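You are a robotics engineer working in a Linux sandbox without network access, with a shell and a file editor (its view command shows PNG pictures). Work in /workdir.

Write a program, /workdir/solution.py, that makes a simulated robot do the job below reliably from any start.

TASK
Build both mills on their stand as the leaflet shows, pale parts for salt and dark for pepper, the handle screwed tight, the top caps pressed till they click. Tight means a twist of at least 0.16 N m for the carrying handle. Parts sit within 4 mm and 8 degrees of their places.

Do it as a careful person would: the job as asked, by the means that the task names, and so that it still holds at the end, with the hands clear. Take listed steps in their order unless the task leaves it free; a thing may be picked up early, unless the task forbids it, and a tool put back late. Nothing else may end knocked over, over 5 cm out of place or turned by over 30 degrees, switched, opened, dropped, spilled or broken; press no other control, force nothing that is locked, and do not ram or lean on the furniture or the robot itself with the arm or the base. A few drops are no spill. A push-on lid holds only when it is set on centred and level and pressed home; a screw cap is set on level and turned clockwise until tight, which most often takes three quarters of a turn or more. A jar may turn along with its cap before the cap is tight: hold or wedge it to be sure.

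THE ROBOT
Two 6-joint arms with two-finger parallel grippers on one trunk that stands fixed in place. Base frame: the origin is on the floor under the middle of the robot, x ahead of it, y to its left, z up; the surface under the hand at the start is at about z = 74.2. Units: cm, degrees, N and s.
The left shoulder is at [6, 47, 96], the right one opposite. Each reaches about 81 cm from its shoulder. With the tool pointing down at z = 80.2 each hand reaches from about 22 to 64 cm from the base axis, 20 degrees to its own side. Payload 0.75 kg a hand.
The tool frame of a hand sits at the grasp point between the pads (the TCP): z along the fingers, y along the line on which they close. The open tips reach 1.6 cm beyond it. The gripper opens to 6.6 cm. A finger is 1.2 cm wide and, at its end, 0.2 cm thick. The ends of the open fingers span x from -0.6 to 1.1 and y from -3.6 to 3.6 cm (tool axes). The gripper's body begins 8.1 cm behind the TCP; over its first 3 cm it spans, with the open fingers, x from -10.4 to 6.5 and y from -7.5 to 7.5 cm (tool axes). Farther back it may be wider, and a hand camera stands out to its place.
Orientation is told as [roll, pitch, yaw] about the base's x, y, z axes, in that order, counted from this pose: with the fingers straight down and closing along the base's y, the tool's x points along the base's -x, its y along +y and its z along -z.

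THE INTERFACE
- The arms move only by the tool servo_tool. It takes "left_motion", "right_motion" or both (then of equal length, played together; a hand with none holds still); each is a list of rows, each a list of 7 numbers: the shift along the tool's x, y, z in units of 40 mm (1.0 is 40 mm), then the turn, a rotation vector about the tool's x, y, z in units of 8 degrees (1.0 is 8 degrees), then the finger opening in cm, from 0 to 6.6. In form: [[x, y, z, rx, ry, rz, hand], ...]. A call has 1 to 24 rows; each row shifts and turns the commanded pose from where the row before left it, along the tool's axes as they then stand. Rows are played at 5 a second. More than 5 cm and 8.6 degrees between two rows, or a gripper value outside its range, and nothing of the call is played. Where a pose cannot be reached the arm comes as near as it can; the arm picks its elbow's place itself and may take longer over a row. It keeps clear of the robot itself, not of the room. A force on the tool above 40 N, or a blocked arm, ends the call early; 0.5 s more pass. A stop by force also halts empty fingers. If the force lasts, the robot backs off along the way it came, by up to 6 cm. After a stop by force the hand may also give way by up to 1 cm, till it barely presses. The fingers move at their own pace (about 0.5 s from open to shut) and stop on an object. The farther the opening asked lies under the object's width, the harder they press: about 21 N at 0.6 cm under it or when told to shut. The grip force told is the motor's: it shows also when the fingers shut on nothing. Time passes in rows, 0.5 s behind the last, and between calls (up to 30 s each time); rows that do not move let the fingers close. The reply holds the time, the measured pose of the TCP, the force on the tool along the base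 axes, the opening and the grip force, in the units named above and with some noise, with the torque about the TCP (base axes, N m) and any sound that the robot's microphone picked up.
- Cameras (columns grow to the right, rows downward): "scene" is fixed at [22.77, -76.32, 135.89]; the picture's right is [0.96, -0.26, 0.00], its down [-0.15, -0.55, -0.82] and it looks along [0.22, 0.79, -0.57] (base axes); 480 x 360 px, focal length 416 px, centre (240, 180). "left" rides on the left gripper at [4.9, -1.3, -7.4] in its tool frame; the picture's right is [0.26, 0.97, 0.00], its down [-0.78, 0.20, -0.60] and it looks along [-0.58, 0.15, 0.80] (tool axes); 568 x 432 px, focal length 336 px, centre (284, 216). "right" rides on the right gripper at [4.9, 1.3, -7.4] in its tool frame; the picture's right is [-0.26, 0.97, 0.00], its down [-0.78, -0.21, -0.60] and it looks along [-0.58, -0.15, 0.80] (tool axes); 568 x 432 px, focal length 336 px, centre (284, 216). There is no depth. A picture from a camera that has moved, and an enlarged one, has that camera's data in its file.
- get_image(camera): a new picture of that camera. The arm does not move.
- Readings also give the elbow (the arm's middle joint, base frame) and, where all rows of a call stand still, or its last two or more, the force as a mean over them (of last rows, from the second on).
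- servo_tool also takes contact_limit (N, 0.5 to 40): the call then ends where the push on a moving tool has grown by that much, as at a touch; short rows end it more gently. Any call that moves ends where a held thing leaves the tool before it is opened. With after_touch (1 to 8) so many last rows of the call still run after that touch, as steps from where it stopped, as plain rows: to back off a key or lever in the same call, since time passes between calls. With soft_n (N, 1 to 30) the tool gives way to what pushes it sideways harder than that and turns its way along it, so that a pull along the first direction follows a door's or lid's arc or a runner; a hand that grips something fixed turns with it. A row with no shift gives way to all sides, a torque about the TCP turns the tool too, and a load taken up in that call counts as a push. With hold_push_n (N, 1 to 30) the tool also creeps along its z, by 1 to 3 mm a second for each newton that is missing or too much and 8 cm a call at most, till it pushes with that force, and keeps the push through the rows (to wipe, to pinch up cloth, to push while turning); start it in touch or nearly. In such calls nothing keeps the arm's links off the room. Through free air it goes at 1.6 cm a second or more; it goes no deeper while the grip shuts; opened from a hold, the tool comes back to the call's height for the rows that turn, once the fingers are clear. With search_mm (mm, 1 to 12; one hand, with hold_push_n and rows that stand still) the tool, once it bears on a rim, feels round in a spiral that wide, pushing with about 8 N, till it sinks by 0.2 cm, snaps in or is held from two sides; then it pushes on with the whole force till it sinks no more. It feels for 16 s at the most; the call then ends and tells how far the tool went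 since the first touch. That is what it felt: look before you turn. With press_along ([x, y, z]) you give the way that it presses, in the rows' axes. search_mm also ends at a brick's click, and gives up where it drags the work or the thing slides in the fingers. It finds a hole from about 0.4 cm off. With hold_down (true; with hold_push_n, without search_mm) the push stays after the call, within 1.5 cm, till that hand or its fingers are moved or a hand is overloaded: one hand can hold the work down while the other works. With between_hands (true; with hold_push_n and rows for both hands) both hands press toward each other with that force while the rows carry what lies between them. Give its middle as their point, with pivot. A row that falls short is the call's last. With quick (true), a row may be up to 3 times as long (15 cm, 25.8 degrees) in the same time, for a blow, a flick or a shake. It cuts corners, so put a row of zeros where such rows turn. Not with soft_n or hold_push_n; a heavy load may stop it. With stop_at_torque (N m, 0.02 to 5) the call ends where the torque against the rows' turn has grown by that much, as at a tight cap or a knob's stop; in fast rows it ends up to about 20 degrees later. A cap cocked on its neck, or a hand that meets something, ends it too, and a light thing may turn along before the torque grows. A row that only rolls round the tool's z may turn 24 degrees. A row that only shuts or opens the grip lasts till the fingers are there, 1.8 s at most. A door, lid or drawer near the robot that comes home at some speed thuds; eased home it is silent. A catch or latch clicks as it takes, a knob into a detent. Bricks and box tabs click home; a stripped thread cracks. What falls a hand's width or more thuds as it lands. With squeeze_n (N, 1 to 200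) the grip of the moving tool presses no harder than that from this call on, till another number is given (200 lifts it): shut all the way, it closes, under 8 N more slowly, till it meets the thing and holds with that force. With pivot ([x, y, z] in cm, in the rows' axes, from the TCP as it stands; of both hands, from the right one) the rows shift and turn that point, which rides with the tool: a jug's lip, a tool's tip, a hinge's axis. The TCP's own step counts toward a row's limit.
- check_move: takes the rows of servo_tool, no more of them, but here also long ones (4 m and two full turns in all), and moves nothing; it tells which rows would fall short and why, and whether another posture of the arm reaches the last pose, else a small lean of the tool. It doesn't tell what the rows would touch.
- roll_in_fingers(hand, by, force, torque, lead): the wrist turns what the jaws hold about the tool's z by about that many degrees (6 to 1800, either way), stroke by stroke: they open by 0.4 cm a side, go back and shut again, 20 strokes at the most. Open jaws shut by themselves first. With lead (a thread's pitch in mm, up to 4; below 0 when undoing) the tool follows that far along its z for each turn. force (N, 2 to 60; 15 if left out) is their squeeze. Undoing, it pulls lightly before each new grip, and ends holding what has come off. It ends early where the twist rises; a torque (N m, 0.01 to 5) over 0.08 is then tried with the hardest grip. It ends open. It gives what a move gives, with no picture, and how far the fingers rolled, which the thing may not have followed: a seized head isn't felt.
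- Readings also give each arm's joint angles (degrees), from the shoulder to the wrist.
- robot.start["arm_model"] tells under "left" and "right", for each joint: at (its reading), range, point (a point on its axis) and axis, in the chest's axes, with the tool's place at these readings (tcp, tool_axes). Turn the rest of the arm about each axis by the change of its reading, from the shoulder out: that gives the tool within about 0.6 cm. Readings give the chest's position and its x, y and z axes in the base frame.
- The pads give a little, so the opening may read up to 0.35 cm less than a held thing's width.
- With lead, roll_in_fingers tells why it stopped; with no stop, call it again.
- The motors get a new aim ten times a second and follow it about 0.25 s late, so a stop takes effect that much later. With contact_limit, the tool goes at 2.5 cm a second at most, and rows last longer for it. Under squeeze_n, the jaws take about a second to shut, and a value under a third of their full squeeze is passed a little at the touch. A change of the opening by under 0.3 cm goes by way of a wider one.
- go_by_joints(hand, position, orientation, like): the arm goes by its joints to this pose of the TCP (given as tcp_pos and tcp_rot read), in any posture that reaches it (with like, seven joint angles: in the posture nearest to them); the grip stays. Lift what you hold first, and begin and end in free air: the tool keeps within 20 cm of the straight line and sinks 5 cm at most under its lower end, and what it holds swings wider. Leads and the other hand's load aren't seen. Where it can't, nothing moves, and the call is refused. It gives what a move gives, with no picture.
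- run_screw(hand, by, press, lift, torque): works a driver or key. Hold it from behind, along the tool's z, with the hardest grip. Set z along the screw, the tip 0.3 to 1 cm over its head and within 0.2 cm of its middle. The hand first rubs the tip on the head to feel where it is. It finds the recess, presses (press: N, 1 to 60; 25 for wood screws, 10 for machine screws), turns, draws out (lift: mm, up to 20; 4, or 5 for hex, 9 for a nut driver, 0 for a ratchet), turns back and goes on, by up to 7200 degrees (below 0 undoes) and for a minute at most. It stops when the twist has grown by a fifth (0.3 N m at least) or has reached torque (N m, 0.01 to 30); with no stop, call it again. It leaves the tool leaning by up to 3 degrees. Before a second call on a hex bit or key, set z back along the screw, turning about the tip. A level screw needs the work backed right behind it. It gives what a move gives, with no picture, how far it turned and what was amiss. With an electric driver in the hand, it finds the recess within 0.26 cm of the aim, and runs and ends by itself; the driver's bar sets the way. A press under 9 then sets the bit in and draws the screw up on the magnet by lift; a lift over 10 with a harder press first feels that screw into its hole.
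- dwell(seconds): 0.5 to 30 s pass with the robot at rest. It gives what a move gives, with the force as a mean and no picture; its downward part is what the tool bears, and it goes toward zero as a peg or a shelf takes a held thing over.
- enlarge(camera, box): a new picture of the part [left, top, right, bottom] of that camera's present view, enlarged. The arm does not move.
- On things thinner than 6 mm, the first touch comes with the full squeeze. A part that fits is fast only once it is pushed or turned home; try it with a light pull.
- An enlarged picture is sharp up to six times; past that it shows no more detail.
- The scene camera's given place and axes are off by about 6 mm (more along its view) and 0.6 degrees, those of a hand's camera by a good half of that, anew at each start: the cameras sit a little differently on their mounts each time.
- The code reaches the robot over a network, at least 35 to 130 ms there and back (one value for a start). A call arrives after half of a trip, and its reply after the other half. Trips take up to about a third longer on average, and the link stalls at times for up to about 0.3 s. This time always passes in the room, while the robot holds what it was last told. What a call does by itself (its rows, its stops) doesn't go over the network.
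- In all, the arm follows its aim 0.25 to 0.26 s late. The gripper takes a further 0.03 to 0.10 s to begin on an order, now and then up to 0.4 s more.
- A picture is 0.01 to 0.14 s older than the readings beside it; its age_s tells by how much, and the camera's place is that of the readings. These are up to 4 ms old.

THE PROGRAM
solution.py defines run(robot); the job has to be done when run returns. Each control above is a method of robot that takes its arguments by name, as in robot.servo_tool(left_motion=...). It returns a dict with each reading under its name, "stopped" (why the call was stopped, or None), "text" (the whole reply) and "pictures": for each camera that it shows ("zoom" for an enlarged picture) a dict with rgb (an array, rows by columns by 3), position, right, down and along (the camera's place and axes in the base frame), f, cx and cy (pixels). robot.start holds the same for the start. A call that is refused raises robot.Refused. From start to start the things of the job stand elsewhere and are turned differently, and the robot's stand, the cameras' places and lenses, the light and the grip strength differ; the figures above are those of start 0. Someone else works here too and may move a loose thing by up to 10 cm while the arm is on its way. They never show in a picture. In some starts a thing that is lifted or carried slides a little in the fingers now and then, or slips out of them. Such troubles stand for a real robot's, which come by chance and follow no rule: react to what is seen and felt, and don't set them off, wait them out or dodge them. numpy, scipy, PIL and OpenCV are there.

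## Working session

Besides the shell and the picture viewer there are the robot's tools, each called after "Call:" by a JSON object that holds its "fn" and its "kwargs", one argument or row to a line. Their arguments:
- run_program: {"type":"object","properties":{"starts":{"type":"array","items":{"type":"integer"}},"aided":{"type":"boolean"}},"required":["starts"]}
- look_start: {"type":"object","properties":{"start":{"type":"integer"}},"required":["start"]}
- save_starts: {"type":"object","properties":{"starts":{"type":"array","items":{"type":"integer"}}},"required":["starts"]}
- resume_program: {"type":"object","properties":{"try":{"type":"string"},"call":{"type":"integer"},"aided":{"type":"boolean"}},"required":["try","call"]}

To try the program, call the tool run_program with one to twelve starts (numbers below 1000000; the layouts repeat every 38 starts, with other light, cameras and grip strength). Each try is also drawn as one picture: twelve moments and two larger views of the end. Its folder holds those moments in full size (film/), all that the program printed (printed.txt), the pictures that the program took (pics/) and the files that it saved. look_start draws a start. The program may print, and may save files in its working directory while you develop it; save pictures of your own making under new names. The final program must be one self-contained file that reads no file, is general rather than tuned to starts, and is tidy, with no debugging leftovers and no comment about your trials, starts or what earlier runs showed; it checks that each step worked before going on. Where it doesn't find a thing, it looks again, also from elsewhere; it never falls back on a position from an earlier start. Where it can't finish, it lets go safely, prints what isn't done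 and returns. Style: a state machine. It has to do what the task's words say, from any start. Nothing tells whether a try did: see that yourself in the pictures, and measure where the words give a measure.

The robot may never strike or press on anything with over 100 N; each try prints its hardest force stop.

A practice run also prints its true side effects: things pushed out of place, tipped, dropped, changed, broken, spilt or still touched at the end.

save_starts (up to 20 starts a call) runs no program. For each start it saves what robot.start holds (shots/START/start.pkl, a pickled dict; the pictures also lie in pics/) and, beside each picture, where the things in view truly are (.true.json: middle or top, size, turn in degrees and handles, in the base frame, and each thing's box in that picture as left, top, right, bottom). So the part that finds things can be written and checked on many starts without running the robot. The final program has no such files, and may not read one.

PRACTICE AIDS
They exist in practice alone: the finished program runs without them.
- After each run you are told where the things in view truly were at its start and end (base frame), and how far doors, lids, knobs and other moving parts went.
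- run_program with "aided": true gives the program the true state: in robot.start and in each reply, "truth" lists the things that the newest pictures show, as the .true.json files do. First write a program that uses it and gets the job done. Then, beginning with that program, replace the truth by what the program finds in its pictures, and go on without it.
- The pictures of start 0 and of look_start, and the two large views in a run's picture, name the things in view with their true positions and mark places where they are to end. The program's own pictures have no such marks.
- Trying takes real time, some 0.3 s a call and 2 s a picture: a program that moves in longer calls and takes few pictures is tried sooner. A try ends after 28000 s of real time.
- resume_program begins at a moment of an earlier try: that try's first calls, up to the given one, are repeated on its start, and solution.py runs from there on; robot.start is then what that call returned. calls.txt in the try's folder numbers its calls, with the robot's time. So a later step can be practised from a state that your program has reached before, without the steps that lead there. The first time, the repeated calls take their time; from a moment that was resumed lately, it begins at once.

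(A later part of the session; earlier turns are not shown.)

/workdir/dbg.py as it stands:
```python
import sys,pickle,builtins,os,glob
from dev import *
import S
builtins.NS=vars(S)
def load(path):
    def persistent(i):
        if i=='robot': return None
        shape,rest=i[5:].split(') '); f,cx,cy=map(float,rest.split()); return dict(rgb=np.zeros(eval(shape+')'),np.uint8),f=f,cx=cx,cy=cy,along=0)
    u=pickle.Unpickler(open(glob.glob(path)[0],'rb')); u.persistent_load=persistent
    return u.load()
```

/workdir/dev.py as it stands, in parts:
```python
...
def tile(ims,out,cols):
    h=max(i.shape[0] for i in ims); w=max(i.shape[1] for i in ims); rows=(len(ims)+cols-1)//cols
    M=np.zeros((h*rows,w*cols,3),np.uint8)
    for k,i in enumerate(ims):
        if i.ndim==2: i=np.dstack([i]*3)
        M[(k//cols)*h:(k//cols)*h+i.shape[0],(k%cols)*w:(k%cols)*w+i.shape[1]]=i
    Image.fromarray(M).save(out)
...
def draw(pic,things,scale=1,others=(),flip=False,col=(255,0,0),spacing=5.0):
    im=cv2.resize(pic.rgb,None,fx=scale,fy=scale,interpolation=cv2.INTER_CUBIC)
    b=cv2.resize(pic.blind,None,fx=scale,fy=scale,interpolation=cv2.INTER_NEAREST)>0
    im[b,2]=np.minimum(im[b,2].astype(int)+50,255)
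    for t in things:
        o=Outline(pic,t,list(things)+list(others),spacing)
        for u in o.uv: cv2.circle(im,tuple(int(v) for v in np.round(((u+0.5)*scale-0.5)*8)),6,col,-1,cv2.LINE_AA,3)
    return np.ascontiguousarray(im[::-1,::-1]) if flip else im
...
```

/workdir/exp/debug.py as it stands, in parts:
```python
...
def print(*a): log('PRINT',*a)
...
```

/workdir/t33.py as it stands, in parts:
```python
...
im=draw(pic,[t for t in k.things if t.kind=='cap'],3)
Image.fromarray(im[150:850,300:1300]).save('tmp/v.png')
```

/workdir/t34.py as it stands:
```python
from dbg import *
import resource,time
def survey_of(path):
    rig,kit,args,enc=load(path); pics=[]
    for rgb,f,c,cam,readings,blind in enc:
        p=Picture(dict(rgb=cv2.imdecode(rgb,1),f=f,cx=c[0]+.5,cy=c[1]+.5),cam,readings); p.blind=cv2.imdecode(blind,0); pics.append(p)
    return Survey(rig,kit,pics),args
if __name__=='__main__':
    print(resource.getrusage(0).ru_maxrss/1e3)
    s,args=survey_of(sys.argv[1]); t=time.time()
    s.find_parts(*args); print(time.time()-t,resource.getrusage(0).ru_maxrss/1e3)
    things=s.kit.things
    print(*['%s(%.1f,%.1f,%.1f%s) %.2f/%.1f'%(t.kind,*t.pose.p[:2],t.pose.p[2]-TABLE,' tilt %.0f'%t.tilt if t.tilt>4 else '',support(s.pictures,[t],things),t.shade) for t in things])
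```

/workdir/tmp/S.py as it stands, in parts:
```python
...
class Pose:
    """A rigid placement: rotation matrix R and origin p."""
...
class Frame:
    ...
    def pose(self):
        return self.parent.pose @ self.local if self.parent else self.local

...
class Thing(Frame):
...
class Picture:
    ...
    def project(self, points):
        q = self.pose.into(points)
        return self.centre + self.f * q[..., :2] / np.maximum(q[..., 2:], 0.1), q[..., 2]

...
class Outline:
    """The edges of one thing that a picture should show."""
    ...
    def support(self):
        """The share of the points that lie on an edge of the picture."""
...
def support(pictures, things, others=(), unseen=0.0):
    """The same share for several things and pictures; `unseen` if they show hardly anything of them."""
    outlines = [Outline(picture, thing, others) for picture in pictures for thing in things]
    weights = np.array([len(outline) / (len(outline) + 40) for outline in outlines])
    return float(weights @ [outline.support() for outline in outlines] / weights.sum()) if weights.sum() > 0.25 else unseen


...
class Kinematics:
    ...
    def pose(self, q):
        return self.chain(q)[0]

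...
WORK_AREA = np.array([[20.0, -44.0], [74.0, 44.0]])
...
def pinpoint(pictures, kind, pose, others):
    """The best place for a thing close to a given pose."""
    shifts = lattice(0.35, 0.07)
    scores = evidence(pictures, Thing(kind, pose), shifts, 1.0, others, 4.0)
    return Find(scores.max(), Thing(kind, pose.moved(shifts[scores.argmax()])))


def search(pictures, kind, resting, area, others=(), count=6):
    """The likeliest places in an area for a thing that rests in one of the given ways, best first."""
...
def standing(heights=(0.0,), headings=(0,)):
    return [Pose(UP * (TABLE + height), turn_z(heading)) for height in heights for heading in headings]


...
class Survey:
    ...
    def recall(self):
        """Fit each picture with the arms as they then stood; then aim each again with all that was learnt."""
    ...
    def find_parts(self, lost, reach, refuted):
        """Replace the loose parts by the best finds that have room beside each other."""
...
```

Call:
{"fn": "run_program", "kwargs": {
  "starts": [0,9,3,6,12,18,28,37],
  "aided": true
}}

```text
start 0: the program ran to its end; ended at 1134 s after 797 calls; force stops 0; side effects: none; picture: runs/026_start0/film.png
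truly, at the start (base frame, cm): mill stand middle [49.2, -5.5, 76.1], turned -90.0 degrees; mill foot middle [30.3, 2.5, 75.0], turned -44.0 degrees; salt spindle middle [61.5, 0.5, 81.5], turned -90.0 degrees; mill spring middle [39.4, -7.0, 75.1], turned -65.0 degrees; grinding ring middle [30.5, 16.7, 75.6], turned -164.0 degrees; mill barrel middle [60.9, 12.2, 77.6], turned -173.0 degrees; guide collar middle [39.2, 16.7, 75.0], turned -98.0 degrees; salt head middle [51.9, 17.7, 75.7], turned -77.0 degrees; mill foot middle [32.0, -6.5, 75.0], turned -90.0 degrees; pepper spindle middle [61.5, -5.5, 81.5], turned -90.0 degrees; mill spring middle [32.8, -27.1, 75.1], turned 34.0 degrees; grinding ring middle [37.7, -18.3, 75.6], turned 87.0 degrees; mill barrel middle [59.1, -19.6, 77.6], turned -67.0 degrees; guide collar middle [40.0, 1.4, 75.0], turned -4.0 degrees; pepper head middle [49.9, -22.4, 75.7], turned 89.0 degrees; carrying handle middle [62.5, -26.2, 82.4], turned -108.0 degrees
truly, at the end (base frame, cm): mill stand middle [49.4, -5.5, 76.1], turned -90.0 degrees; mill foot middle [50.2, 2.0, 76.7], turned 23.0 degrees; salt spindle middle [50.3, 1.9, 83.1], turned -104.0 degrees; mill spring middle [50.4, 1.9, 79.5], turned -101.0 degrees; grinding ring middle [50.3, 2.0, 77.6], turned 103.0 degrees; mill barrel middle [50.3, 1.9, 81.1], turned -169.0 degrees; guide collar middle [50.4, 1.8, 84.8], turned -74.0 degrees; salt head middle [50.4, 1.8, 87.2], turned -120.0 degrees; mill foot middle [50.2, -12.8, 76.7], turned -148.0 degrees; pepper spindle middle [50.3, -12.8, 83.0], turned -98.0 degrees; mill spring middle [50.3, -12.8, 79.4], turned 159.0 degrees; grinding ring middle [50.3, -12.8, 77.6], turned 74.0 degrees; mill barrel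 middle [50.4, -12.8, 81.1], turned -57.0 degrees; guide collar middle [50.3, -12.8, 84.8], turned -21.0 degrees; pepper head middle [50.3, -12.7, 87.2], turned 88.0 degrees; carrying handle middle [50.1, -5.5, 84.8], turned -77.0 degrees

start 9: the program ran to its end; ended at 1190 s after 879 calls; force stops 0; side effects: none; picture: runs/026_start9/film.png
truly, at the start (base frame, cm): mill stand middle [50.5, 4.8, 76.1], turned -94.0 degrees; mill foot middle [32.9, 9.2, 75.0], turned 72.0 degrees; salt spindle middle [63.0, 10.4, 81.5], turned -92.0 degrees; mill spring middle [35.0, 15.6, 75.1], turned -67.0 degrees; grinding ring middle [34.8, 20.6, 75.6], turned -83.0 degrees; mill barrel middle [63.9, 19.6, 77.6], turned 13.0 degrees; guide collar middle [43.5, 26.9, 74.9], turned -74.0 degrees; salt head middle [55.3, 23.2, 75.7], turned -90.0 degrees; mill foot middle [34.3, -8.4, 75.0], turned -96.0 degrees; pepper spindle middle [62.8, 4.4, 81.5], turned -92.0 degrees; mill spring middle [34.8, -2.7, 75.1], turned 154.0 degrees; grinding ring middle [34.2, -16.1, 75.6], turned -94.0 degrees; mill barrel middle [65.8, -11.7, 77.6], turned 16.0 degrees; guide collar middle [41.7, -14.8, 75.0], turned -100.0 degrees; pepper head middle [53.4, -12.2, 75.7], turned -71.0 degrees; carrying handle middle [62.5, -1.6, 83.0], turned -92.0 degrees
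truly, at the end (base frame, cm): mill stand middle [50.7, 4.6, 76.1], turned -93.0 degrees; mill foot middle [51.9, 12.0, 76.7], turned 126.0 degrees; salt spindle middle [51.9, 12.0, 83.0], turned -91.0 degrees; mill spring middle [52.0, 12.0, 79.4], turned -52.0 degrees; grinding ring middle [52.0, 12.0, 77.6], turned -72.0 degrees; mill barrel middle [52.0, 12.0, 81.1], turned 2.0 degrees; guide collar middle [52.0, 12.0, 84.8], turned -111.0 degrees; salt head middle [52.0, 11.9, 87.2], turned -81.0 degrees; mill foot middle [51.1, -2.8, 76.7], turned -156.0 degrees; pepper spindle middle [51.2, -2.8, 83.0], turned -72.0 degrees; mill spring middle [51.3, -2.7, 79.4], turned 70.0 degrees; grinding ring middle [51.1, -2.8, 77.6], turned -98.0 degrees; mill barrel middle [51.2, -2.9, 81.1], turned 35.0 degrees; guide collar middle [51.2, -2.8, 84.8], turned -101.0 degrees; pepper head middle [51.2, -2.7, 87.2], turned -73.0 degrees; carrying handle middle [51.4, 4.5, 84.8], turned -101.0 degrees

start 3: the program ran to its end; ended at 1152 s after 818 calls; force stops 0; side effects: none; picture: runs/026_start3/film.png
truly, at the start (base frame, cm): mill stand middle [49.2, -5.5, 76.1], turned -90.0 degrees; mill foot middle [50.9, -22.7, 75.0], turned -30.0 degrees; salt spindle middle [60.2, 0.3, 81.5], turned -94.0 degrees; mill spring middle [38.2, -9.7, 75.1], turned 27.0 degrees; grinding ring middle [33.3, 10.1, 75.6], turned -131.0 degrees; mill barrel middle [61.0, 9.9, 77.6], turned -146.0 degrees; guide collar middle [42.4, 15.2, 75.0], turned 105.0 degrees; salt head middle [52.0, 11.8, 75.7], turned -143.0 degrees; mill foot middle [38.1, -1.8, 75.0], turned 117.0 degrees; pepper spindle middle [59.8, -5.7, 81.5], turned -94.0 degrees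; mill spring middle [65.3, -10.5, 75.1], turned -23.0 degrees; grinding ring middle [30.6, -24.7, 75.6], turned 94.0 degrees; mill barrel middle [60.0, -23.0, 77.6], turned -90.0 degrees; guide collar middle [41.6, -25.0, 75.0], turned -97.0 degrees; pepper head middle [34.0, -15.7, 75.7], turned 171.0 degrees; carrying handle middle [40.0, 7.2, 82.4], turned 83.0 degrees
truly, at the end (base frame, cm): mill stand middle [49.5, -5.4, 76.1], turned -90.0 degrees; mill foot middle [50.3, -12.6, 76.7], turned -4.0 degrees; salt spindle middle [50.4, 1.9, 83.0], turned -95.0 degrees; mill spring middle [50.5, 1.9, 79.4], turned 42.0 degrees; grinding ring middle [50.4, 1.9, 77.6], turned -64.0 degrees; mill barrel middle [50.4, 1.9, 81.1], turned -157.0 degrees; guide collar middle [50.4, 1.9, 84.8], turned 121.0 degrees; salt head middle [50.4, 1.9, 87.2], turned -151.0 degrees; mill foot middle [50.4, 1.9, 76.7], turned 150.0 degrees; pepper spindle middle [50.4, -12.6, 83.0], turned -177.0 degrees; mill spring middle [50.4, -12.7, 79.4], turned -1.0 degrees; grinding ring middle [50.4, -12.7, 77.6], turned -32.0 degrees; mill barrel middle [50.3, -12.7, 81.1], turned -36.0 degrees; guide collar middle [50.3, -12.6, 84.8], turned -80.0 degrees; pepper head middle [50.3, -12.6, 87.2], turned 161.0 degrees; carrying handle middle [50.2, -5.4, 84.8], turned 67.0 degrees

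start 6: the program ran to its end; ended at 1635 s after 1028 calls; force stops 0; side effects: none; picture: runs/026_start6/film.png
truly, at the start (base frame, cm): mill stand middle [44.0, 1.7, 76.1], turned -89.0 degrees; mill foot middle [31.4, 5.1, 75.0], turned -137.0 degrees; salt spindle middle [56.5, 5.5, 81.5], turned -90.0 degrees; mill spring middle [32.7, 15.5, 75.1], turned -61.0 degrees; grinding ring middle [30.3, 23.6, 75.5], turned -138.0 degrees; mill barrel middle [54.0, 22.0, 77.6], turned -150.0 degrees; guide collar middle [38.3, 19.0, 75.0], turned -169.0 degrees; salt head middle [45.8, 17.7, 75.7], turned -85.0 degrees; mill foot middle [27.3, -3.1, 75.0], turned -88.0 degrees; pepper spindle middle [56.5, -0.5, 81.5], turned -90.0 degrees; mill spring middle [29.1, -11.5, 75.1], turned -58.0 degrees; grinding ring middle [28.5, -19.5, 75.6], turned -87.0 degrees; mill barrel middle [53.7, -15.7, 77.6], turned 87.0 degrees; guide collar middle [37.4, -18.7, 75.0], turned 162.0 degrees; pepper head middle [46.2, -16.6, 75.7], turned -91.0 degrees; carrying handle middle [34.6, -11.9, 82.4], turned -16.0 degrees
truly, at the end (base frame, cm): mill stand middle [44.0, 1.7, 76.1], turned -89.0 degrees; mill foot middle [44.7, 9.0, 76.7], turned -75.0 degrees; salt spindle middle [44.8, 8.9, 83.1], turned -88.0 degrees; grinding ring middle [44.7, 8.9, 77.6], turned -119.0 degrees; mill barrel middle [44.7, 8.9, 81.1], turned 152.0 degrees; guide collar middle [44.8, 8.9, 84.8], turned 177.0 degrees; salt head middle [44.8, 8.9, 87.2], turned -82.0 degrees; mill foot middle [45.0, -5.6, 76.7], turned -163.0 degrees; pepper spindle middle [45.0, -5.5, 83.0], turned -117.0 degrees; mill spring middle [45.0, -5.5, 79.4], turned -118.0 degrees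; grinding ring middle [45.0, -5.5, 77.6], turned 3.0 degrees; mill barrel middle [45.0, -5.5, 81.1], turned 131.0 degrees; guide collar middle [45.1, -5.5, 84.8], turned 167.0 degrees; pepper head middle [45.1, -5.5, 87.2], turned -81.0 degrees; carrying handle middle [44.7, 1.7, 84.8], turned -29.0 degrees; top cap middle [44.8, 8.9, 89.8], turned -99.0 degrees

start 12: the program ran to its end; ended at 1330 s after 871 calls; force stops 0; side effects: none; picture: runs/026_start12/film.png
truly, at the start (base frame, cm): mill stand middle [48.2, -5.4, 76.1], turned -90.0 degrees; mill foot middle [32.7, -1.4, 75.0], turned -87.0 degrees; salt spindle middle [65.7, -0.2, 81.5], turned -91.0 degrees; mill spring middle [39.8, -4.3, 75.1], turned 145.0 degrees; grinding ring middle [32.0, 14.4, 75.6], turned -86.0 degrees; mill barrel middle [59.9, 11.6, 77.6], turned 82.0 degrees; guide collar middle [40.4, 13.5, 75.0], turned -83.0 degrees; salt head middle [51.4, 11.0, 75.7], turned -84.0 degrees; mill foot middle [35.5, -14.8, 75.0], turned -146.0 degrees; pepper spindle middle [65.7, -6.2, 81.5], turned -91.0 degrees; mill spring middle [39.3, 0.4, 75.1], turned -6.0 degrees; grinding ring middle [32.5, -25.7, 75.6], turned -74.0 degrees; mill barrel middle [62.9, -20.2, 77.6], turned 168.0 degrees; guide collar middle [43.6, -21.9, 75.0], turned -94.0 degrees; pepper head middle [53.5, -21.9, 75.7], turned -76.0 degrees; carrying handle middle [56.7, -3.7, 82.4], turned -171.0 degrees
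truly, at the end (base frame, cm): mill stand middle [48.5, -5.3, 76.1], turned -89.0 degrees; mill foot middle [49.3, 2.0, 76.7], turned 16.0 degrees; salt spindle middle [49.2, 2.0, 83.0], turned -120.0 degrees; mill spring middle [49.5, -12.5, 79.4], turned 133.0 degrees; grinding ring middle [49.3, 2.0, 77.6], turned -16.0 degrees; mill barrel middle [49.3, 2.0, 81.1], turned 69.0 degrees; guide collar middle [49.2, 2.0, 84.8], turned -83.0 degrees; salt head middle [49.3, 2.0, 87.2], turned -81.0 degrees; mill foot middle [49.4, -12.5, 76.7], turned 161.0 degrees; pepper spindle middle [49.4, -12.5, 83.0], turned -57.0 degrees; mill spring middle [49.4, 1.9, 79.4], turned 10.0 degrees; grinding ring middle [49.5, -12.5, 77.6], turned 7.0 degrees; mill barrel middle [49.4, -12.5, 81.1], turned 169.0 degrees; guide collar middle [49.5, -12.5, 84.8], turned -93.0 degrees; pepper head middle [49.5, -12.5, 87.2], turned -106.0 degrees; carrying handle middle [49.2, -5.2, 84.8], turned -167.0 degrees

start 18: the program ran to its end; ended at 1096 s after 675 calls; force stops 0; side effects: none; picture: runs/026_start18/film.png
truly, at the start (base frame, cm): mill stand middle [49.3, -5.5, 76.1], turned -90.0 degrees; mill foot middle [38.4, -2.0, 75.0], turned -97.0 degrees; salt spindle middle [60.8, 0.2, 81.5], turned -96.0 degrees; mill spring middle [66.8, 15.7, 75.0], turned 40.0 degrees; grinding ring middle [31.7, 16.4, 75.6], turned 33.0 degrees; mill barrel middle [61.2, 12.4, 77.6], turned -93.0 degrees; guide collar middle [40.5, 17.5, 74.9], turned -27.0 degrees; salt head middle [53.4, 17.7, 75.7], turned -84.0 degrees; mill foot middle [38.6, -12.9, 75.0], turned -94.0 degrees; pepper spindle middle [60.2, -5.8, 81.5], turned -96.0 degrees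; mill spring middle [30.8, 5.0, 75.1], turned 46.0 degrees; grinding ring middle [35.0, -21.7, 75.6], turned -178.0 degrees; mill barrel middle [58.4, -22.0, 77.6], turned -175.0 degrees; guide collar middle [43.2, -22.2, 75.0], turned -90.0 degrees; pepper head middle [50.9, -24.7, 75.7], turned -95.0 degrees; carrying handle middle [39.8, 8.1, 82.4], turned -73.0 degrees
truly, at the end (base frame, cm): mill stand middle [49.3, -5.7, 76.1], turned -89.0 degrees; mill foot middle [50.0, 1.8, 76.7], turned -66.0 degrees; salt spindle middle [50.0, 1.8, 83.0], turned -111.0 degrees; mill spring middle [50.0, 1.9, 79.4], turned 11.0 degrees; grinding ring middle [31.7, 16.4, 75.6], turned 33.0 degrees; mill barrel middle [37.1, -0.9, 77.6], turned -117.0 degrees; guide collar middle [40.5, 17.5, 74.9], turned -27.0 degrees; salt head middle [53.4, 17.7, 75.7], turned -84.0 degrees; mill foot middle [50.2, -12.9, 76.7], turned -144.0 degrees; pepper spindle middle [50.2, -13.0, 83.0], turned -105.0 degrees; grinding ring middle [35.0, -21.7, 75.6], turned -178.0 degrees; mill barrel middle [58.4, -22.0, 77.6], turned -175.0 degrees; guide collar middle [43.2, -22.2, 75.0], turned -90.0 degrees; pepper head middle [50.9, -24.7, 75.7], turned -95.0 degrees; carrying handle middle [50.0, -5.7, 84.8], turned -85.0 degrees; top cap middle [30.0, -5.3, 75.0], turned 122.0 degrees

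start 28: the program ran to its end; ended at 1344 s after 874 calls; force stops 0; side effects: none; picture: runs/026_start28/film.png
truly, at the start (base frame, cm): mill stand middle [49.3, -5.5, 76.1], turned -90.0 degrees; mill foot middle [34.3, 1.0, 75.0], turned -130.0 degrees; salt spindle middle [63.1, -1.5, 81.5], turned -90.0 degrees; mill spring middle [41.8, -3.1, 75.1], turned -62.0 degrees; grinding ring middle [32.4, 17.0, 75.5], turned -74.0 degrees; mill barrel middle [57.3, 17.0, 77.6], turned 160.0 degrees; guide collar middle [42.5, 15.6, 75.0], turned -74.0 degrees; salt head middle [60.9, 8.5, 75.7], turned -20.0 degrees; mill foot middle [37.2, -11.4, 75.0], turned 2.0 degrees; pepper spindle middle [63.1, -7.5, 81.5], turned -90.0 degrees; mill spring middle [57.0, -9.0, 75.1], turned 140.0 degrees; grinding ring middle [31.8, -19.0, 75.6], turned -180.0 degrees; mill barrel middle [58.6, -24.3, 77.6], turned 95.0 degrees; guide collar middle [41.8, -22.7, 75.0], turned -73.0 degrees; pepper head middle [50.5, -22.8, 75.7], turned -81.0 degrees; carrying handle middle [59.3, -14.7, 82.4], turned -78.0 degrees
truly, at the end (base frame, cm): mill stand middle [49.4, -5.4, 76.1], turned -90.0 degrees; mill foot middle [50.3, 2.0, 76.7], turned -117.0 degrees; salt spindle middle [50.3, 2.0, 83.0], turned -60.0 degrees; mill spring middle [50.3, 1.9, 79.4], turned -77.0 degrees; grinding ring middle [50.3, 1.9, 77.6], turned -153.0 degrees; mill barrel middle [50.3, 2.0, 81.1], turned 125.0 degrees; guide collar middle [50.3, 2.0, 84.8], turned -99.0 degrees; salt head middle [50.3, 1.9, 87.2], turned -10.0 degrees; mill foot middle [50.3, -12.7, 76.7], turned -7.0 degrees; pepper spindle middle [50.3, -12.7, 83.0], turned -129.0 degrees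; mill spring middle [50.5, -12.8, 79.4], turned 62.0 degrees; grinding ring middle [50.3, -12.6, 77.6], turned 67.0 degrees; mill barrel middle [50.4, -12.7, 81.1], turned 109.0 degrees; guide collar middle [50.4, -12.7, 84.8], turned -64.0 degrees; pepper head middle [50.4, -12.7, 87.2], turned -82.0 degrees; carrying handle middle [50.2, -5.4, 84.8], turned -66.0 degrees

start 37: the program ran to its end; ended at 806 s after 470 calls; force stops 1, the hardest at 49 N; side effects: none; picture: runs/026_start37/film.png
truly, at the start (base frame, cm): mill stand middle [48.1, 4.5, 76.1], turned -85.0 degrees; mill foot middle [33.9, 14.7, 75.0], turned 24.0 degrees; salt spindle middle [61.5, 10.5, 81.5], turned -90.0 degrees; mill spring middle [28.7, -3.5, 75.1], turned -11.0 degrees; grinding ring middle [33.6, 24.9, 75.6], turned -23.0 degrees; mill barrel middle [61.3, 20.1, 77.6], turned -177.0 degrees; guide collar middle [47.8, 30.3, 74.8], turned -155.0 degrees; salt head middle [49.4, 20.9, 75.7], turned -91.0 degrees; mill foot middle [36.8, 4.2, 75.0], turned 20.0 degrees; pepper spindle middle [61.5, 4.5, 81.5], turned -90.0 degrees; mill spring middle [30.4, 5.1, 75.1], turned 168.0 degrees; grinding ring middle [34.6, -5.6, 75.6], turned -142.0 degrees; mill barrel middle [59.4, -11.9, 77.6], turned 18.0 degrees; guide collar middle [43.4, -12.6, 75.0], turned -62.0 degrees; pepper head middle [51.2, -13.3, 75.7], turned -90.0 degrees; carrying handle middle [61.5, -1.5, 83.0], turned -90.0 degrees
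truly, at the end (base frame, cm): mill stand middle [48.1, 4.6, 76.1], turned -84.0 degrees; mill foot middle [47.3, 12.5, 77.4], turned 19.0 degrees; salt spindle middle [61.5, 10.5, 81.5], turned -91.0 degrees; mill spring middle [28.7, -3.5, 75.1], turned -11.0 degrees; grinding ring middle [33.6, 24.9, 75.6], turned -23.0 degrees; mill barrel middle [61.3, 20.1, 77.6], turned -177.0 degrees; guide collar middle [47.8, 30.3, 74.8], turned -155.0 degrees; salt head middle [49.4, 20.9, 75.7], turned -91.0 degrees; mill foot middle [36.8, 4.2, 75.0], turned 20.0 degrees; pepper spindle middle [61.4, 4.5, 81.5], turned -90.0 degrees; mill spring middle [30.4, 5.1, 75.1], turned 168.0 degrees; grinding ring middle [34.6, -5.6, 75.6], turned -142.0 degrees; mill barrel middle [59.4, -11.9, 77.6], turned 18.0 degrees; guide collar middle [43.4, -12.6, 75.0], turned -62.0 degrees; pepper head middle [51.2, -13.3, 75.7], turned -90.0 degrees; carrying handle middle [48.9, 4.7, 84.8], turned -88.0 degrees
```

```bash
cd /workdir; for d in runs/026_*; do echo == $d; grep "START\|PRINT\|!!\|END\|Error" $d/out.txt | cut -c1-170; done
```

```text
== runs/026_start0
START 00:45:39
   !! 759 servo_tool None snap
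   !! 789 servo_tool None snap
PRINT Both mills are built, the handle is tight and the caps have clicked.
END 797 0 01:14:52
== runs/026_start12
START 00:46:29
PRINT Trouble in 'approach': the foot is not seen where it should be
   !! 646 servo_tool stopped in row 5 (left hand): the held thing left the tool; the commanded pose is now the measured one None
PRINT Trouble in 'grasp': stopped in row 5 (left hand): the held thing left the tool; the commanded pose is now the measured one
   !! 838 servo_tool None snap
   !! 864 servo_tool None snap
PRINT Both mills are built, the handle is tight and the caps have clicked.
END 871 0 01:20:46
== runs/026_start18
START 00:46:29
PRINT Trouble in 'choose': no hand can take the spring
PRINT Trouble in 'approach': the spring is not seen where it should be
PRINT Trouble in 'choose': no hand can take the spring
PRINT Trouble in 'choose': no hand can take the spring
PRINT Trouble in 'approach': the spring is not seen where it should be
PRINT Not done: pepper spring, salt ring, pepper ring, salt barrel, pepper barrel, salt collar, pepper collar, salt head, pepper head, salt cap, pepper cap
END 675 11 01:12:48
== runs/026_start28
START 00:45:41
PRINT Trouble in 'approach': the foot is not seen where it should be
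   !! 686 servo_tool stopped in row 10 (right hand): the held thing left the tool; the commanded pose is now the measured one thud
PRINT Trouble in 'carry': stopped in row 10 (right hand): the held thing left the tool; the commanded pose is now the measured one
   !! 839 servo_tool None snap
   !! 866 servo_tool None snap
PRINT Both mills are built, the handle is tight and the caps have clicked.
END 874 0 01:20:11
== runs/026_start3
START 00:45:40
   !! 784 servo_tool None snap
   !! 810 servo_tool None snap
PRINT Both mills are built, the handle is tight and the caps have clicked.
END 818 0 01:14:59
== runs/026_start37
START 00:46:25
   !! 310 servo_tool stopped in row 1 (left hand): the force on the tool passed its limit at 49 N (the readings are from after the stop); the commanded pose is now the me
PRINT Trouble in 'grasp': stopped in row 1 (left hand): the force on the tool passed its limit at 49 N (the readings are from after the stop); the commanded pose is now t
PRINT Trouble in 'choose': no hand can take the foot
PRINT Trouble in 'inspect': the foot is not seen where it should be
PRINT Not done: salt foot, pepper foot, salt spindle, pepper spindle, salt spring, pepper spring, salt ring, pepper ring, salt barrel, pepper barrel, salt collar, pepper 
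END 470 16 01:07:29
== runs/026_start6
START 00:45:41
PRINT Trouble in 'regrip': the handle is not seen where it should be
   !! 414 servo_tool stopped in row 9 (right hand): the held thing left the tool; the commanded pose is now the measured one None
PRINT Trouble in 'carry': stopped in row 9 (right hand): the held thing left the tool; the commanded pose is now the measured one
   !! 683 servo_tool stopped in row 5 (left hand): the held thing left the tool; the commanded pose is now the measured one None
PRINT Trouble in 'grasp': stopped in row 5 (left hand): the held thing left the tool; the commanded pose is now the measured one
   !! 995 servo_tool None snap
   !! 1021 servo_tool None snap
PRINT Both mills are built, the handle is tight and the caps have clicked.
END 1028 0 01:28:24
== runs/026_start9
START 00:46:24
   !! 832 servo_tool None snap
   !! 871 servo_tool None snap
PRINT Both mills are built, the handle is tight and the caps have clicked.
END 879 0 01:16:58
```

View /workdir/runs/026_start18/film.png

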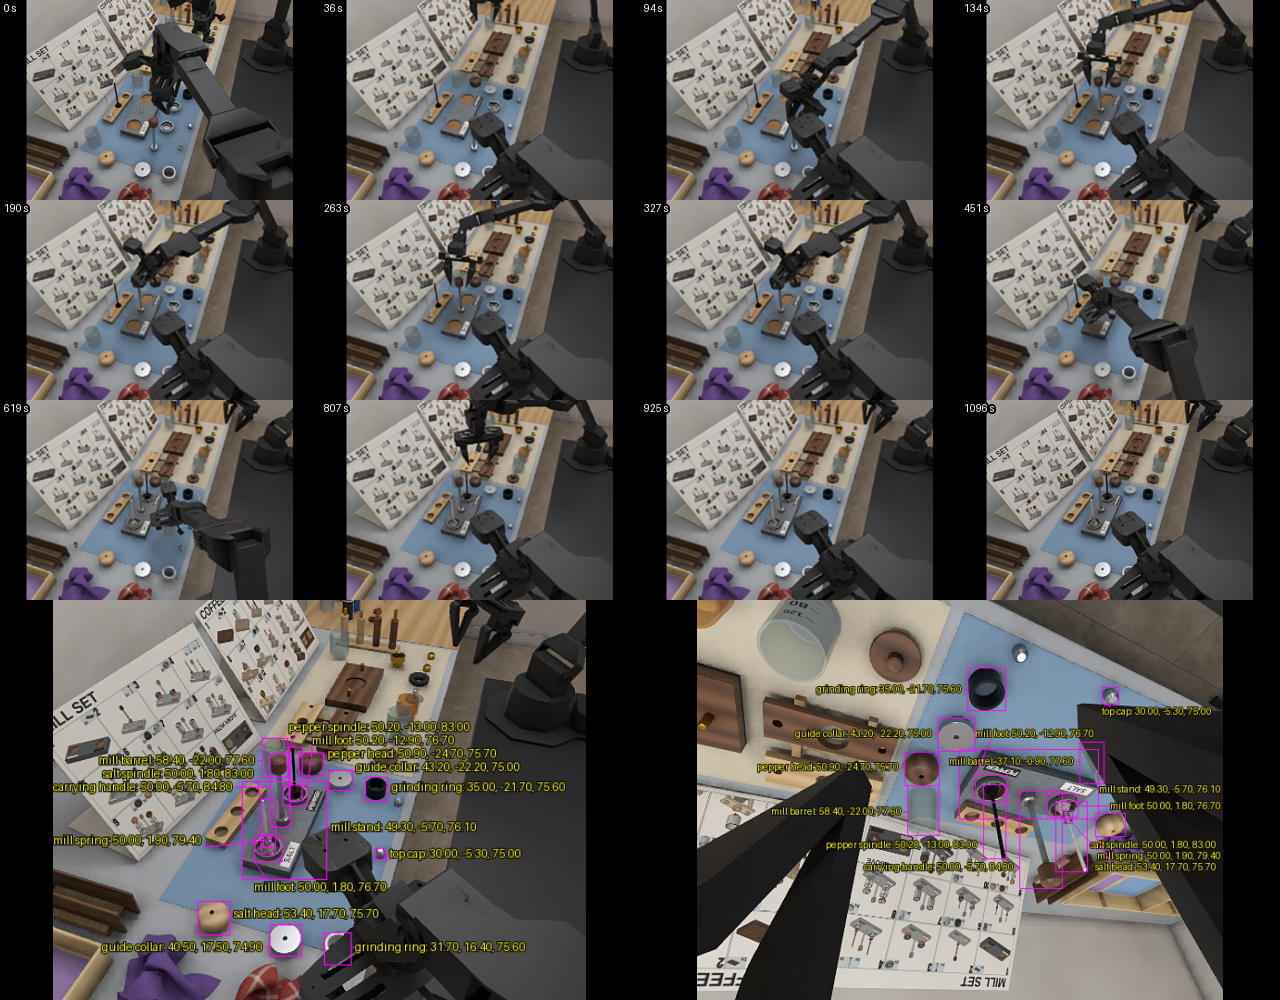

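```bash
cd /workdir && grep -v "^      play\|settle" runs/026_start18/out.txt | awk '/FOUND 40/||f; /spring/&&/choose/{f=1}' | cut -c1-700
```

```text
   FOUND 40 stand(49.0,-5.6,0.0) 0.76/0.0 rack(60.1,-5.9,0.0) 0.82/0.0 head(50.8,-25.0,0.1) 0.86/4.4 collar(43.0,-22.4,0.0) 0.78/4.8 head(53.2,17.6,0.1) 0.76/5.0 ring(34.8,-21.9,0.0) 0.75/4.0 handle(39.5,8.0,0.1) 0.80/4.4 collar(40.1,17.5,-0.0) 0.72/4.9 cap(29.5,-20.1,0.0) 0.79/4.7 ring(31.4,16.3,0.0) 0.67/5.2 foot(38.1,-2.0,-0.1) 0.60/4.7 foot(38.1,-13.0,-0.1) 0.54/4.7 barrel(58.3,-22.2,0.0) 0.73/5.0 spring(30.5,4.9,0.0) 0.65/4.9 barrel(61.0,12.4,0.0) 0.68/5.0 cap(29.7,-5.5,0.0) 0.81/4.7 spindle(60.0,-5.9,0.5) 0.76/3.9 spindle(60.6,0.2,0.5) 0.66/5.2 spring(66.6,15.8,-0.1) 0.58/4.9
   plan left barrel [60.92 12.32 74.2 ] lean 30 heading -32 ASIDE [36.49 -0.76 74.15] [('barrel', ('spring', 'salt'))]
410 approach ('spring', 'salt') t=588 real=870 cpu=77
   see 414 x1 0.65 l barrel:0.65(240) moved [0.   0.02 0.02] tilt 0.1 true [61.2, 12.4, 77.6] tilt 0 err [-0.28 -0.05  0.12]
   see 416 x1 0.64 l barrel:0.64(301) moved [-0.01  0.01  0.01] tilt 0.1 true [61.2, 12.4, 77.6] tilt 0 err [-0.3  -0.04  0.13]
416 grasp ('spring', 'salt') t=600 real=882 cpu=78
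420 carry ('spring', 'salt') t=606 real=890 cpu=78
   see 424 x1 0.78 lr barrel:0.78(244)/0.00(0) moved [ 0.07 -0.02  0.09] tilt 1.5 true [36.8, -0.5, 81.8] tilt 1 err [-0.37 -0.07  0.13]
424 lower ('spring', 'salt') t=613 real=906 cpu=79
427 release ('spring', 'salt') t=618 real=911 cpu=79
429 inspect ('spring', 'salt') t=621 real=914 cpu=79
   see 431 x1 0.65 lr barrel:0.65(294)/0.00(0) moved [-0.09  0.02 -0.02] tilt 0.2 true [37.1, -0.9, 77.6] tilt 0 err [-0.43 -0.08  0.11]
431 choose ('spring', 'salt') t=621 real=917 cpu=79
   plan left spring [66.52 15.7  74.11] lean 40 heading -7  []
431 approach ('spring', 'salt') t=621 real=917 cpu=80
   see 434 x1 0.69 l spring:0.69(56) moved [ 0.07 -0.01  0.  ] tilt 0.0 true [66.8, 15.7, 75.0] tilt 0 err [-0.21 -0.01  0.11]
   see 436 x1 0.70 l spring:0.70(76) moved [-0.    0.03  0.  ] tilt 0.1 true [66.8, 15.7, 75.0] tilt 0 err [-0.22  0.02  0.12]
436 grasp ('spring', 'salt') t=630 real=927 cpu=80
445 carry ('spring', 'salt') t=641 real=937 cpu=80
446 align ('spring', 'salt') t=645 real=941 cpu=80
   see 450 x1 0.73 lr spring:0.77(29)/0.83(23) spindle:0.70(23)/0.76(42) moved [-0.07  0.16  0.26] tilt 1.8 true [49.9, 1.8, 92.9] tilt 0 err [-0.29 -0.03  0.2 ]
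455 thread ('spring', 'salt') t=655 real=952 cpu=81
   see 458 x1 0.79 lr spring:0.72(29)/0.88(22) moved [ 0.02 -0.    0.  ] tilt 0.2 true [50.1, 1.8, 89.7] tilt 2 err [-0.27 -0.06  0.19]
458 lower ('spring', 'salt') t=657 real=956 cpu=82
463 release ('spring', 'salt') t=666 real=966 cpu=82
465 inspect ('spring', 'salt') t=669 real=968 cpu=82
   see 467 x1 0.70 lr spring:0.73(59)/0.66(47) moved [-0.03 -0.05 -0.17] tilt 0.6 true [50.0, 1.9, 79.4] tilt 0 err [-0.2  -0.08  0.08]
467 choose ('spring', 'pepper') t=669 real=970 cpu=82
PRINT Trouble in 'choose': no hand can take the spring
467 recover ('spring', 'pepper') t=669 real=975 cpu=87
468 survey ('spring', 'pepper') t=675 real=979 cpu=87
   FOUND 508 stand(49.0,-5.8,0.1) 0.75/0.0 rack(60.0,-6.0,0.1) 0.79/0.0 handle(49.7,-5.7,2.5) 0.75/4.4 foot(49.7,1.7,1.7) 0.58/4.7 foot(49.9,-13.1,1.8) 0.58/4.7 spindle(49.7,1.7,2.2) 0.74/5.2 spindle(49.9,-13.1,2.2) 0.76/3.9 spring(49.7,1.9,4.4) 0.60/4.9 head(50.7,-25.0,0.2) 0.85/4.3 collar(40.1,17.5,-0.0) 0.74/4.9 collar(42.9,-22.4,0.1) 0.75/4.8 head(53.2,17.6,0.1) 0.75/4.9 cap(29.4,-20.1,0.1) 0.81/4.7 cap(29.7,-5.5,0.1) 0.81/4.8 ring(34.7,-21.9,0.1) 0.73/4.0 ring(31.4,16.3,0.0) 0.67/5.2 barrel(36.7,-1.0,-0.0) 0.68/5.0 barrel(58.2,-22.2,0.1) 0.70/5.0 spring(57.7,-45.5,0.1) 0.57/5.2
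508 choose ('spring', 'pepper') t=730 real=1059 cpu=112
   plan right spring [ 57.74 -45.52  74.26] lean 40 heading -28  []
508 approach ('spring', 'pepper') t=730 real=1060 cpu=114
   see 510 x3 0.37 r spring:0.37(59) moved [0.13 0.29 0.01] tilt 0.1 true [50.0, 1.9, 79.4] tilt 0 err [  7.86 -47.14  -4.13]
PRINT Trouble in 'approach': the spring is not seen where it should be
510 recover ('spring', 'pepper') t=760 real=1083 cpu=114
511 survey ('spring', 'pepper') t=762 real=1084 cpu=114
   FOUND 550 stand(49.0,-5.7,0.1) 0.76/0.0 rack(60.0,-5.9,0.1) 0.81/0.0 handle(49.8,-5.7,2.5) 0.76/4.4 foot(49.7,1.7,1.7) 0.60/4.7 foot(50.0,-13.1,1.8) 0.60/4.7 spindle(49.7,1.8,2.2) 0.73/5.2 spindle(49.9,-13.1,2.2) 0.75/3.9 spring(49.7,1.9,4.4) 0.58/4.9 head(50.7,-25.0,0.2) 0.84/4.3 head(53.2,17.6,0.1) 0.76/4.9 collar(40.1,17.5,-0.0) 0.74/4.9 cap(29.5,-20.0,0.1) 0.84/4.8 cap(29.7,-5.5,0.1) 0.77/4.7 collar(42.9,-22.4,0.1) 0.74/4.8 ring(34.8,-21.9,0.1) 0.72/4.0 ring(31.4,16.3,0.0) 0.68/5.2 barrel(36.7,-1.0,-0.0) 0.70/5.0 barrel(58.2,-22.2,0.1) 0.71/5.0 spring(46.3,-50.7,0.7 tilt 91) 0.68/4.2
550 choose ('spring', 'pepper') t=814 real=1194 cpu=142
PRINT Trouble in 'choose': no hand can take the spring
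550 recover ('spring', 'pepper') t=814 real=1201 cpu=146
551 survey ('spring', 'pepper') t=845 real=1220 cpu=146
   FOUND 589 stand(49.0,-5.7,0.1) 0.76/0.0 rack(60.0,-5.9,0.1) 0.81/0.0 handle(49.8,-5.7,2.6) 0.76/4.4 foot(49.7,1.7,1.7) 0.61/4.7 foot(50.0,-13.0,1.8) 0.58/4.7 spindle(49.8,1.8,2.2) 0.74/5.2 spindle(49.9,-13.1,2.1) 0.75/3.9 spring(49.7,1.9,4.4) 0.58/4.9 head(50.7,-24.9,0.2) 0.85/4.4 collar(42.9,-22.4,0.1) 0.77/4.8 collar(40.1,17.5,0.0) 0.74/4.9 ring(34.8,-21.9,0.1) 0.74/4.0 cap(29.5,-20.0,0.1) 0.81/4.8 head(53.2,17.6,0.1) 0.74/4.9 cap(29.7,-5.4,0.1) 0.82/4.8 ring(31.4,16.4,0.0) 0.69/5.2 spring(32.3,-50.9,0.7 tilt 90) 0.54/5.0 barrel(58.3,-22.2,0.1) 0.71/5.0 barrel(36.7,-1.0,-0.0) 0.66/5.1
589 choose ('spring', 'pepper') t=894 real=1307 cpu=174
PRINT Trouble in 'choose': no hand can take the spring
589 recover ('spring', 'pepper') t=894 real=1311 cpu=178
590 survey ('spring', 'pepper') t=925 real=1335 cpu=178
   FOUND 628 stand(49.0,-5.8,0.1) 0.76/0.0 rack(60.0,-5.9,0.1) 0.80/0.0 handle(49.8,-5.7,2.5) 0.75/4.4 foot(49.7,1.7,1.7) 0.58/4.7 foot(50.0,-13.1,1.8) 0.58/4.7 spindle(49.8,1.8,2.2) 0.74/5.2 spindle(49.9,-13.1,2.1) 0.76/3.9 spring(49.7,1.9,4.4) 0.56/4.9 head(50.7,-25.0,0.2) 0.84/4.3 collar(40.1,17.5,-0.0) 0.76/4.9 head(53.2,17.6,0.1) 0.76/4.9 cap(29.5,-20.1,0.1) 0.82/4.8 cap(29.7,-5.5,0.1) 0.80/4.8 ring(34.8,-21.9,0.1) 0.72/4.0 collar(42.9,-22.4,0.1) 0.76/4.8 ring(31.4,16.3,0.0) 0.68/5.2 barrel(36.8,-1.0,-0.0) 0.68/5.0 barrel(58.3,-22.2,0.1) 0.71/5.0 spring(42.5,-51.7,0.7 tilt 90) 0.49/5.2
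628 choose ('spring', 'pepper') t=972 real=1426 cpu=206
   plan right spring [ 42.53 -51.69  74.87] lean 70 heading -73  []
628 approach ('spring', 'pepper') t=972 real=1427 cpu=207
   see 630 x3 0.27 r spring:0.27(38) moved [-0.32  0.19  0.  ] tilt 89.1 true [50.0, 1.9, 79.4] tilt 0 err [ -6.79 -53.41  -4.51]
PRINT Trouble in 'approach': the spring is not seen where it should be
630 recover ('spring', 'pepper') t=1004 real=1456 cpu=207
631 survey ('spring', 'pepper') t=1006 real=1457 cpu=207
   FOUND 668 stand(49.0,-5.7,0.1) 0.76/0.0 rack(60.0,-5.9,0.1) 0.82/0.0 handle(49.8,-5.7,2.5) 0.76/4.4 foot(49.7,1.7,1.7) 0.61/4.7 foot(50.0,-13.0,1.8) 0.59/4.7 spindle(49.8,1.8,2.2) 0.74/5.2 spindle(49.9,-13.1,2.1) 0.76/3.9 spring(49.7,1.9,4.4) 0.60/4.9 head(50.7,-25.0,0.2) 0.84/4.4 collar(40.1,17.5,-0.0) 0.75/4.9 cap(29.5,-20.0,0.1) 0.84/4.7 head(53.2,17.6,0.1) 0.76/5.0 cap(29.7,-5.4,0.0) 0.80/4.8 collar(42.9,-22.4,0.1) 0.76/4.8 ring(34.8,-21.9,0.1) 0.74/4.0 ring(31.4,16.3,0.0) 0.67/5.2 spring(26.3,-32.2,0.7 tilt 90) 0.49/5.2 barrel(58.3,-22.2,0.1) 0.72/5.0 barrel(36.7,-1.0,0.0) 0.69/5.1
668 choose ('spring', 'pepper') t=1056 real=1549 cpu=234
   plan right spring [ 26.28 -32.19  74.86] lean 55 heading -100  []
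668 approach ('spring', 'pepper') t=1056 real=1551 cpu=236
   see 670 x3 0.77 r spring:0.77(62) moved [-1.06  2.87  0.39] tilt 106.0 true [30.8, 5.0, 75.1] tilt 0 err [ -4.63 -34.31  -0.13]
670 withdraw ('spring', 'pepper') t=1087 real=1570 cpu=237
671 choose ('spring', 'pepper') t=1089 real=1572 cpu=237
   plan right spring [ 25.21 -29.32  75.25] lean 70 heading -173  []
671 approach ('spring', 'pepper') t=1089 real=1573 cpu=238
   see 673 x2 0.52 r spring:0.52(34) moved [-0.25  0.69 -0.06] tilt 105.8 true [30.8, 5.0, 75.1] tilt 0 err [ -4.87 -33.62  -0.18]
673 withdraw ('spring', 'pepper') t=1091 real=1576 cpu=238
674 choose ('spring', 'pepper') t=1093 real=1577 cpu=238
674 survey ('spring', 'pepper') t=1093 real=1577 cpu=238
675 report ('spring', 'pepper') t=1096 real=1579 cpu=238
PRINT Not done: pepper spring, salt ring, pepper ring, salt barrel, pepper barrel, salt collar, pepper collar, salt head, pepper head, salt cap, pepper cap
END 675 11 01:12:48
```

```bash
cd /workdir && cat > t36.py <<'E'
from t34 import *
s,args=survey_of(sys.argv[1]); p=np.array(eval(sys.argv[2])); kind=sys.argv[3]
s.recall()
t=Thing(kind,Pose(p)); ims=[]
for pic in s.pictures:
    uv,d=pic.project(t.middle)
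    if d>0 and (uv>0).all() and (uv<pic.size).all():
        im=draw(pic,[],1); im=np.pad(im,((60,60),(60,60),(0,0)))[int(uv[1]):int(uv[1])+120,int(uv[0]):int(uv[0])+120]
        im=cv2.resize(im,None,fx=2,fy=2,interpolation=cv2.INTER_CUBIC)
        o=Outline(pic,t,s.kit.things); cv2.putText(im,'%s %.2f %d %.0fcm'%(s.rig.cameras[pic.camera],o.support(),len(o),d),(2,14),0,0.5,(255,255,0)); ims.append(im)
tile(ims,'tmp/v.png',5)
print(pinpoint(s.pictures,kind,t.pose,s.kit.things).score,[(round(f.score,3),f.thing.pose.p) for f in search(s.pictures,kind,standing(),WORK_AREA,s.kit.things)])
E
python3 t36.py runs/026_start18/ck/0508_surveypics.pkl "[30.5,4.9,74.15]" spring; python3 - <<'E'
import os; os.system('cp /workdir/tmp/v.png /workdir/tmp/v1.png')
E
python3 t36.py runs/026_start18/ck/0040_surveypics.pkl "[30.5,4.9,74.15]" spring
```

```text
0.2502661464917772 [(np.float64(0.231), array([30.39,  4.91, 74.15])), (np.float64(0.182), array([ 29.48, -20.06,  74.15])), (np.float64(0.096), array([29.79, -5.59, 74.15])), (np.float64(0.069), array([ 35.18, -33.85,  74.15])), (np.float64(0.068), array([73.95, -4.92, 74.15])), (np.float64(0.0), array([45.34,  1.93, 74.15]))]
0.21902169415962094 [(np.float64(0.21), array([30.47,  4.98, 74.15])), (np.float64(0.156), array([ 29.48, -19.85,  74.15])), (np.float64(0.118), array([66.45, 15.78, 74.15])), (np.float64(0.112), array([29.79, -5.45, 74.15])), (np.float64(0.08), array([ 35.46, -32.75,  74.15])), (np.float64(0.071), array([39.82,  7.75, 74.15]))]
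```

View /workdir/tmp/v1.png

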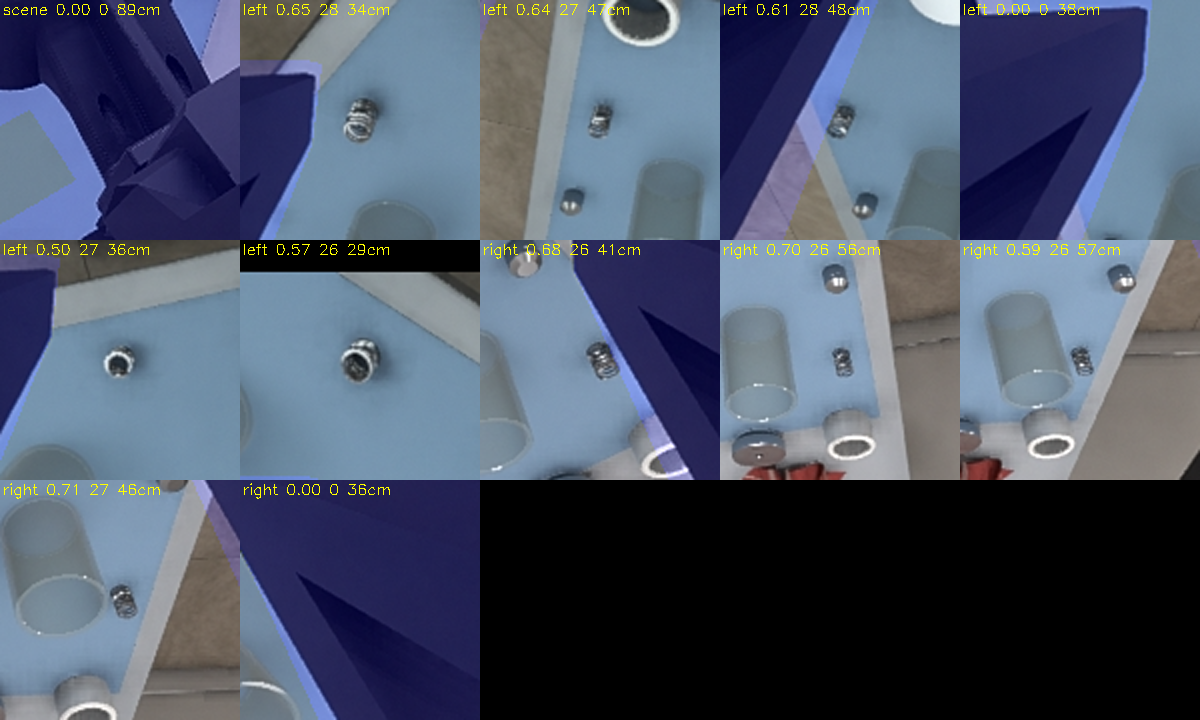

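```bash
cd /workdir && cat > t37.py <<'E'
from t34 import *
s,args=survey_of(sys.argv[1]); kind=sys.argv[2]
print(args[0] and (args[0].kind,args[0].pose.p),args[1],[(t.kind,t.pose.p) for t in args[2]])
_has=S.has_room
def has(thing,things):
    r=_has(thing,things); print(thing.kind,thing.pose.p,round(thing.tilt),r,'%.3f'%pinpoint(s.pictures,thing.kind,thing.pose,s.kit.things).score); return r
S.has_room=has
s.find_parts(*args)
E
python3 t37.py runs/026_start18/ck/0508_surveypics.pkl spring
```

```text
('spring', array([30.42,  4.83, 74.19])) 12 [('spring', array([30.42,  4.83, 74.18]))]
head [ 50.72 -24.96  74.28] 1 True 0.349
collar [40.12 17.45 74.11] 1 True 0.319
collar [40.12 17.44 74.15] 0 False 0.322
collar [ 42.94 -22.34  74.19] 0 True 0.312
head [53.18 17.58 74.22] 3 True 0.291
cap [ 29.46 -20.02  74.19] 0 True 0.302
cap [ 29.41 -20.06  74.15] 0 False 0.282
cap [29.68 -5.41 74.19] 0 True 0.283
ring [ 34.7  -21.87  74.18] 0 True 0.282
ring [31.37 16.26 74.16] 0 True 0.266
barrel [36.68 -1.02 74.15] 0 True 0.245
barrel [36.7  -1.01 74.21] 0 False 0.234
barrel [ 58.23 -22.16  74.19] 0 True 0.206
spring [ 29.48 -19.99  74.15] 0 False 0.179
spring [30.   -4.35 74.85] 90 False 0.154
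spring [29.79 -5.52 74.15] 0 False 0.126
spring [29.77 -4.28 74.85] 90 False 0.133
spring [29.33 -4.35 74.85] 90 False 0.138
spring [30.23 -4.44 74.85] 90 False 0.137
spring [29.47 -6.24 74.85] 90 False 0.131
spring [29.1  -6.45 74.85] 90 False 0.128
spring [ 57.84 -45.72  74.15] 0 True 0.117
```

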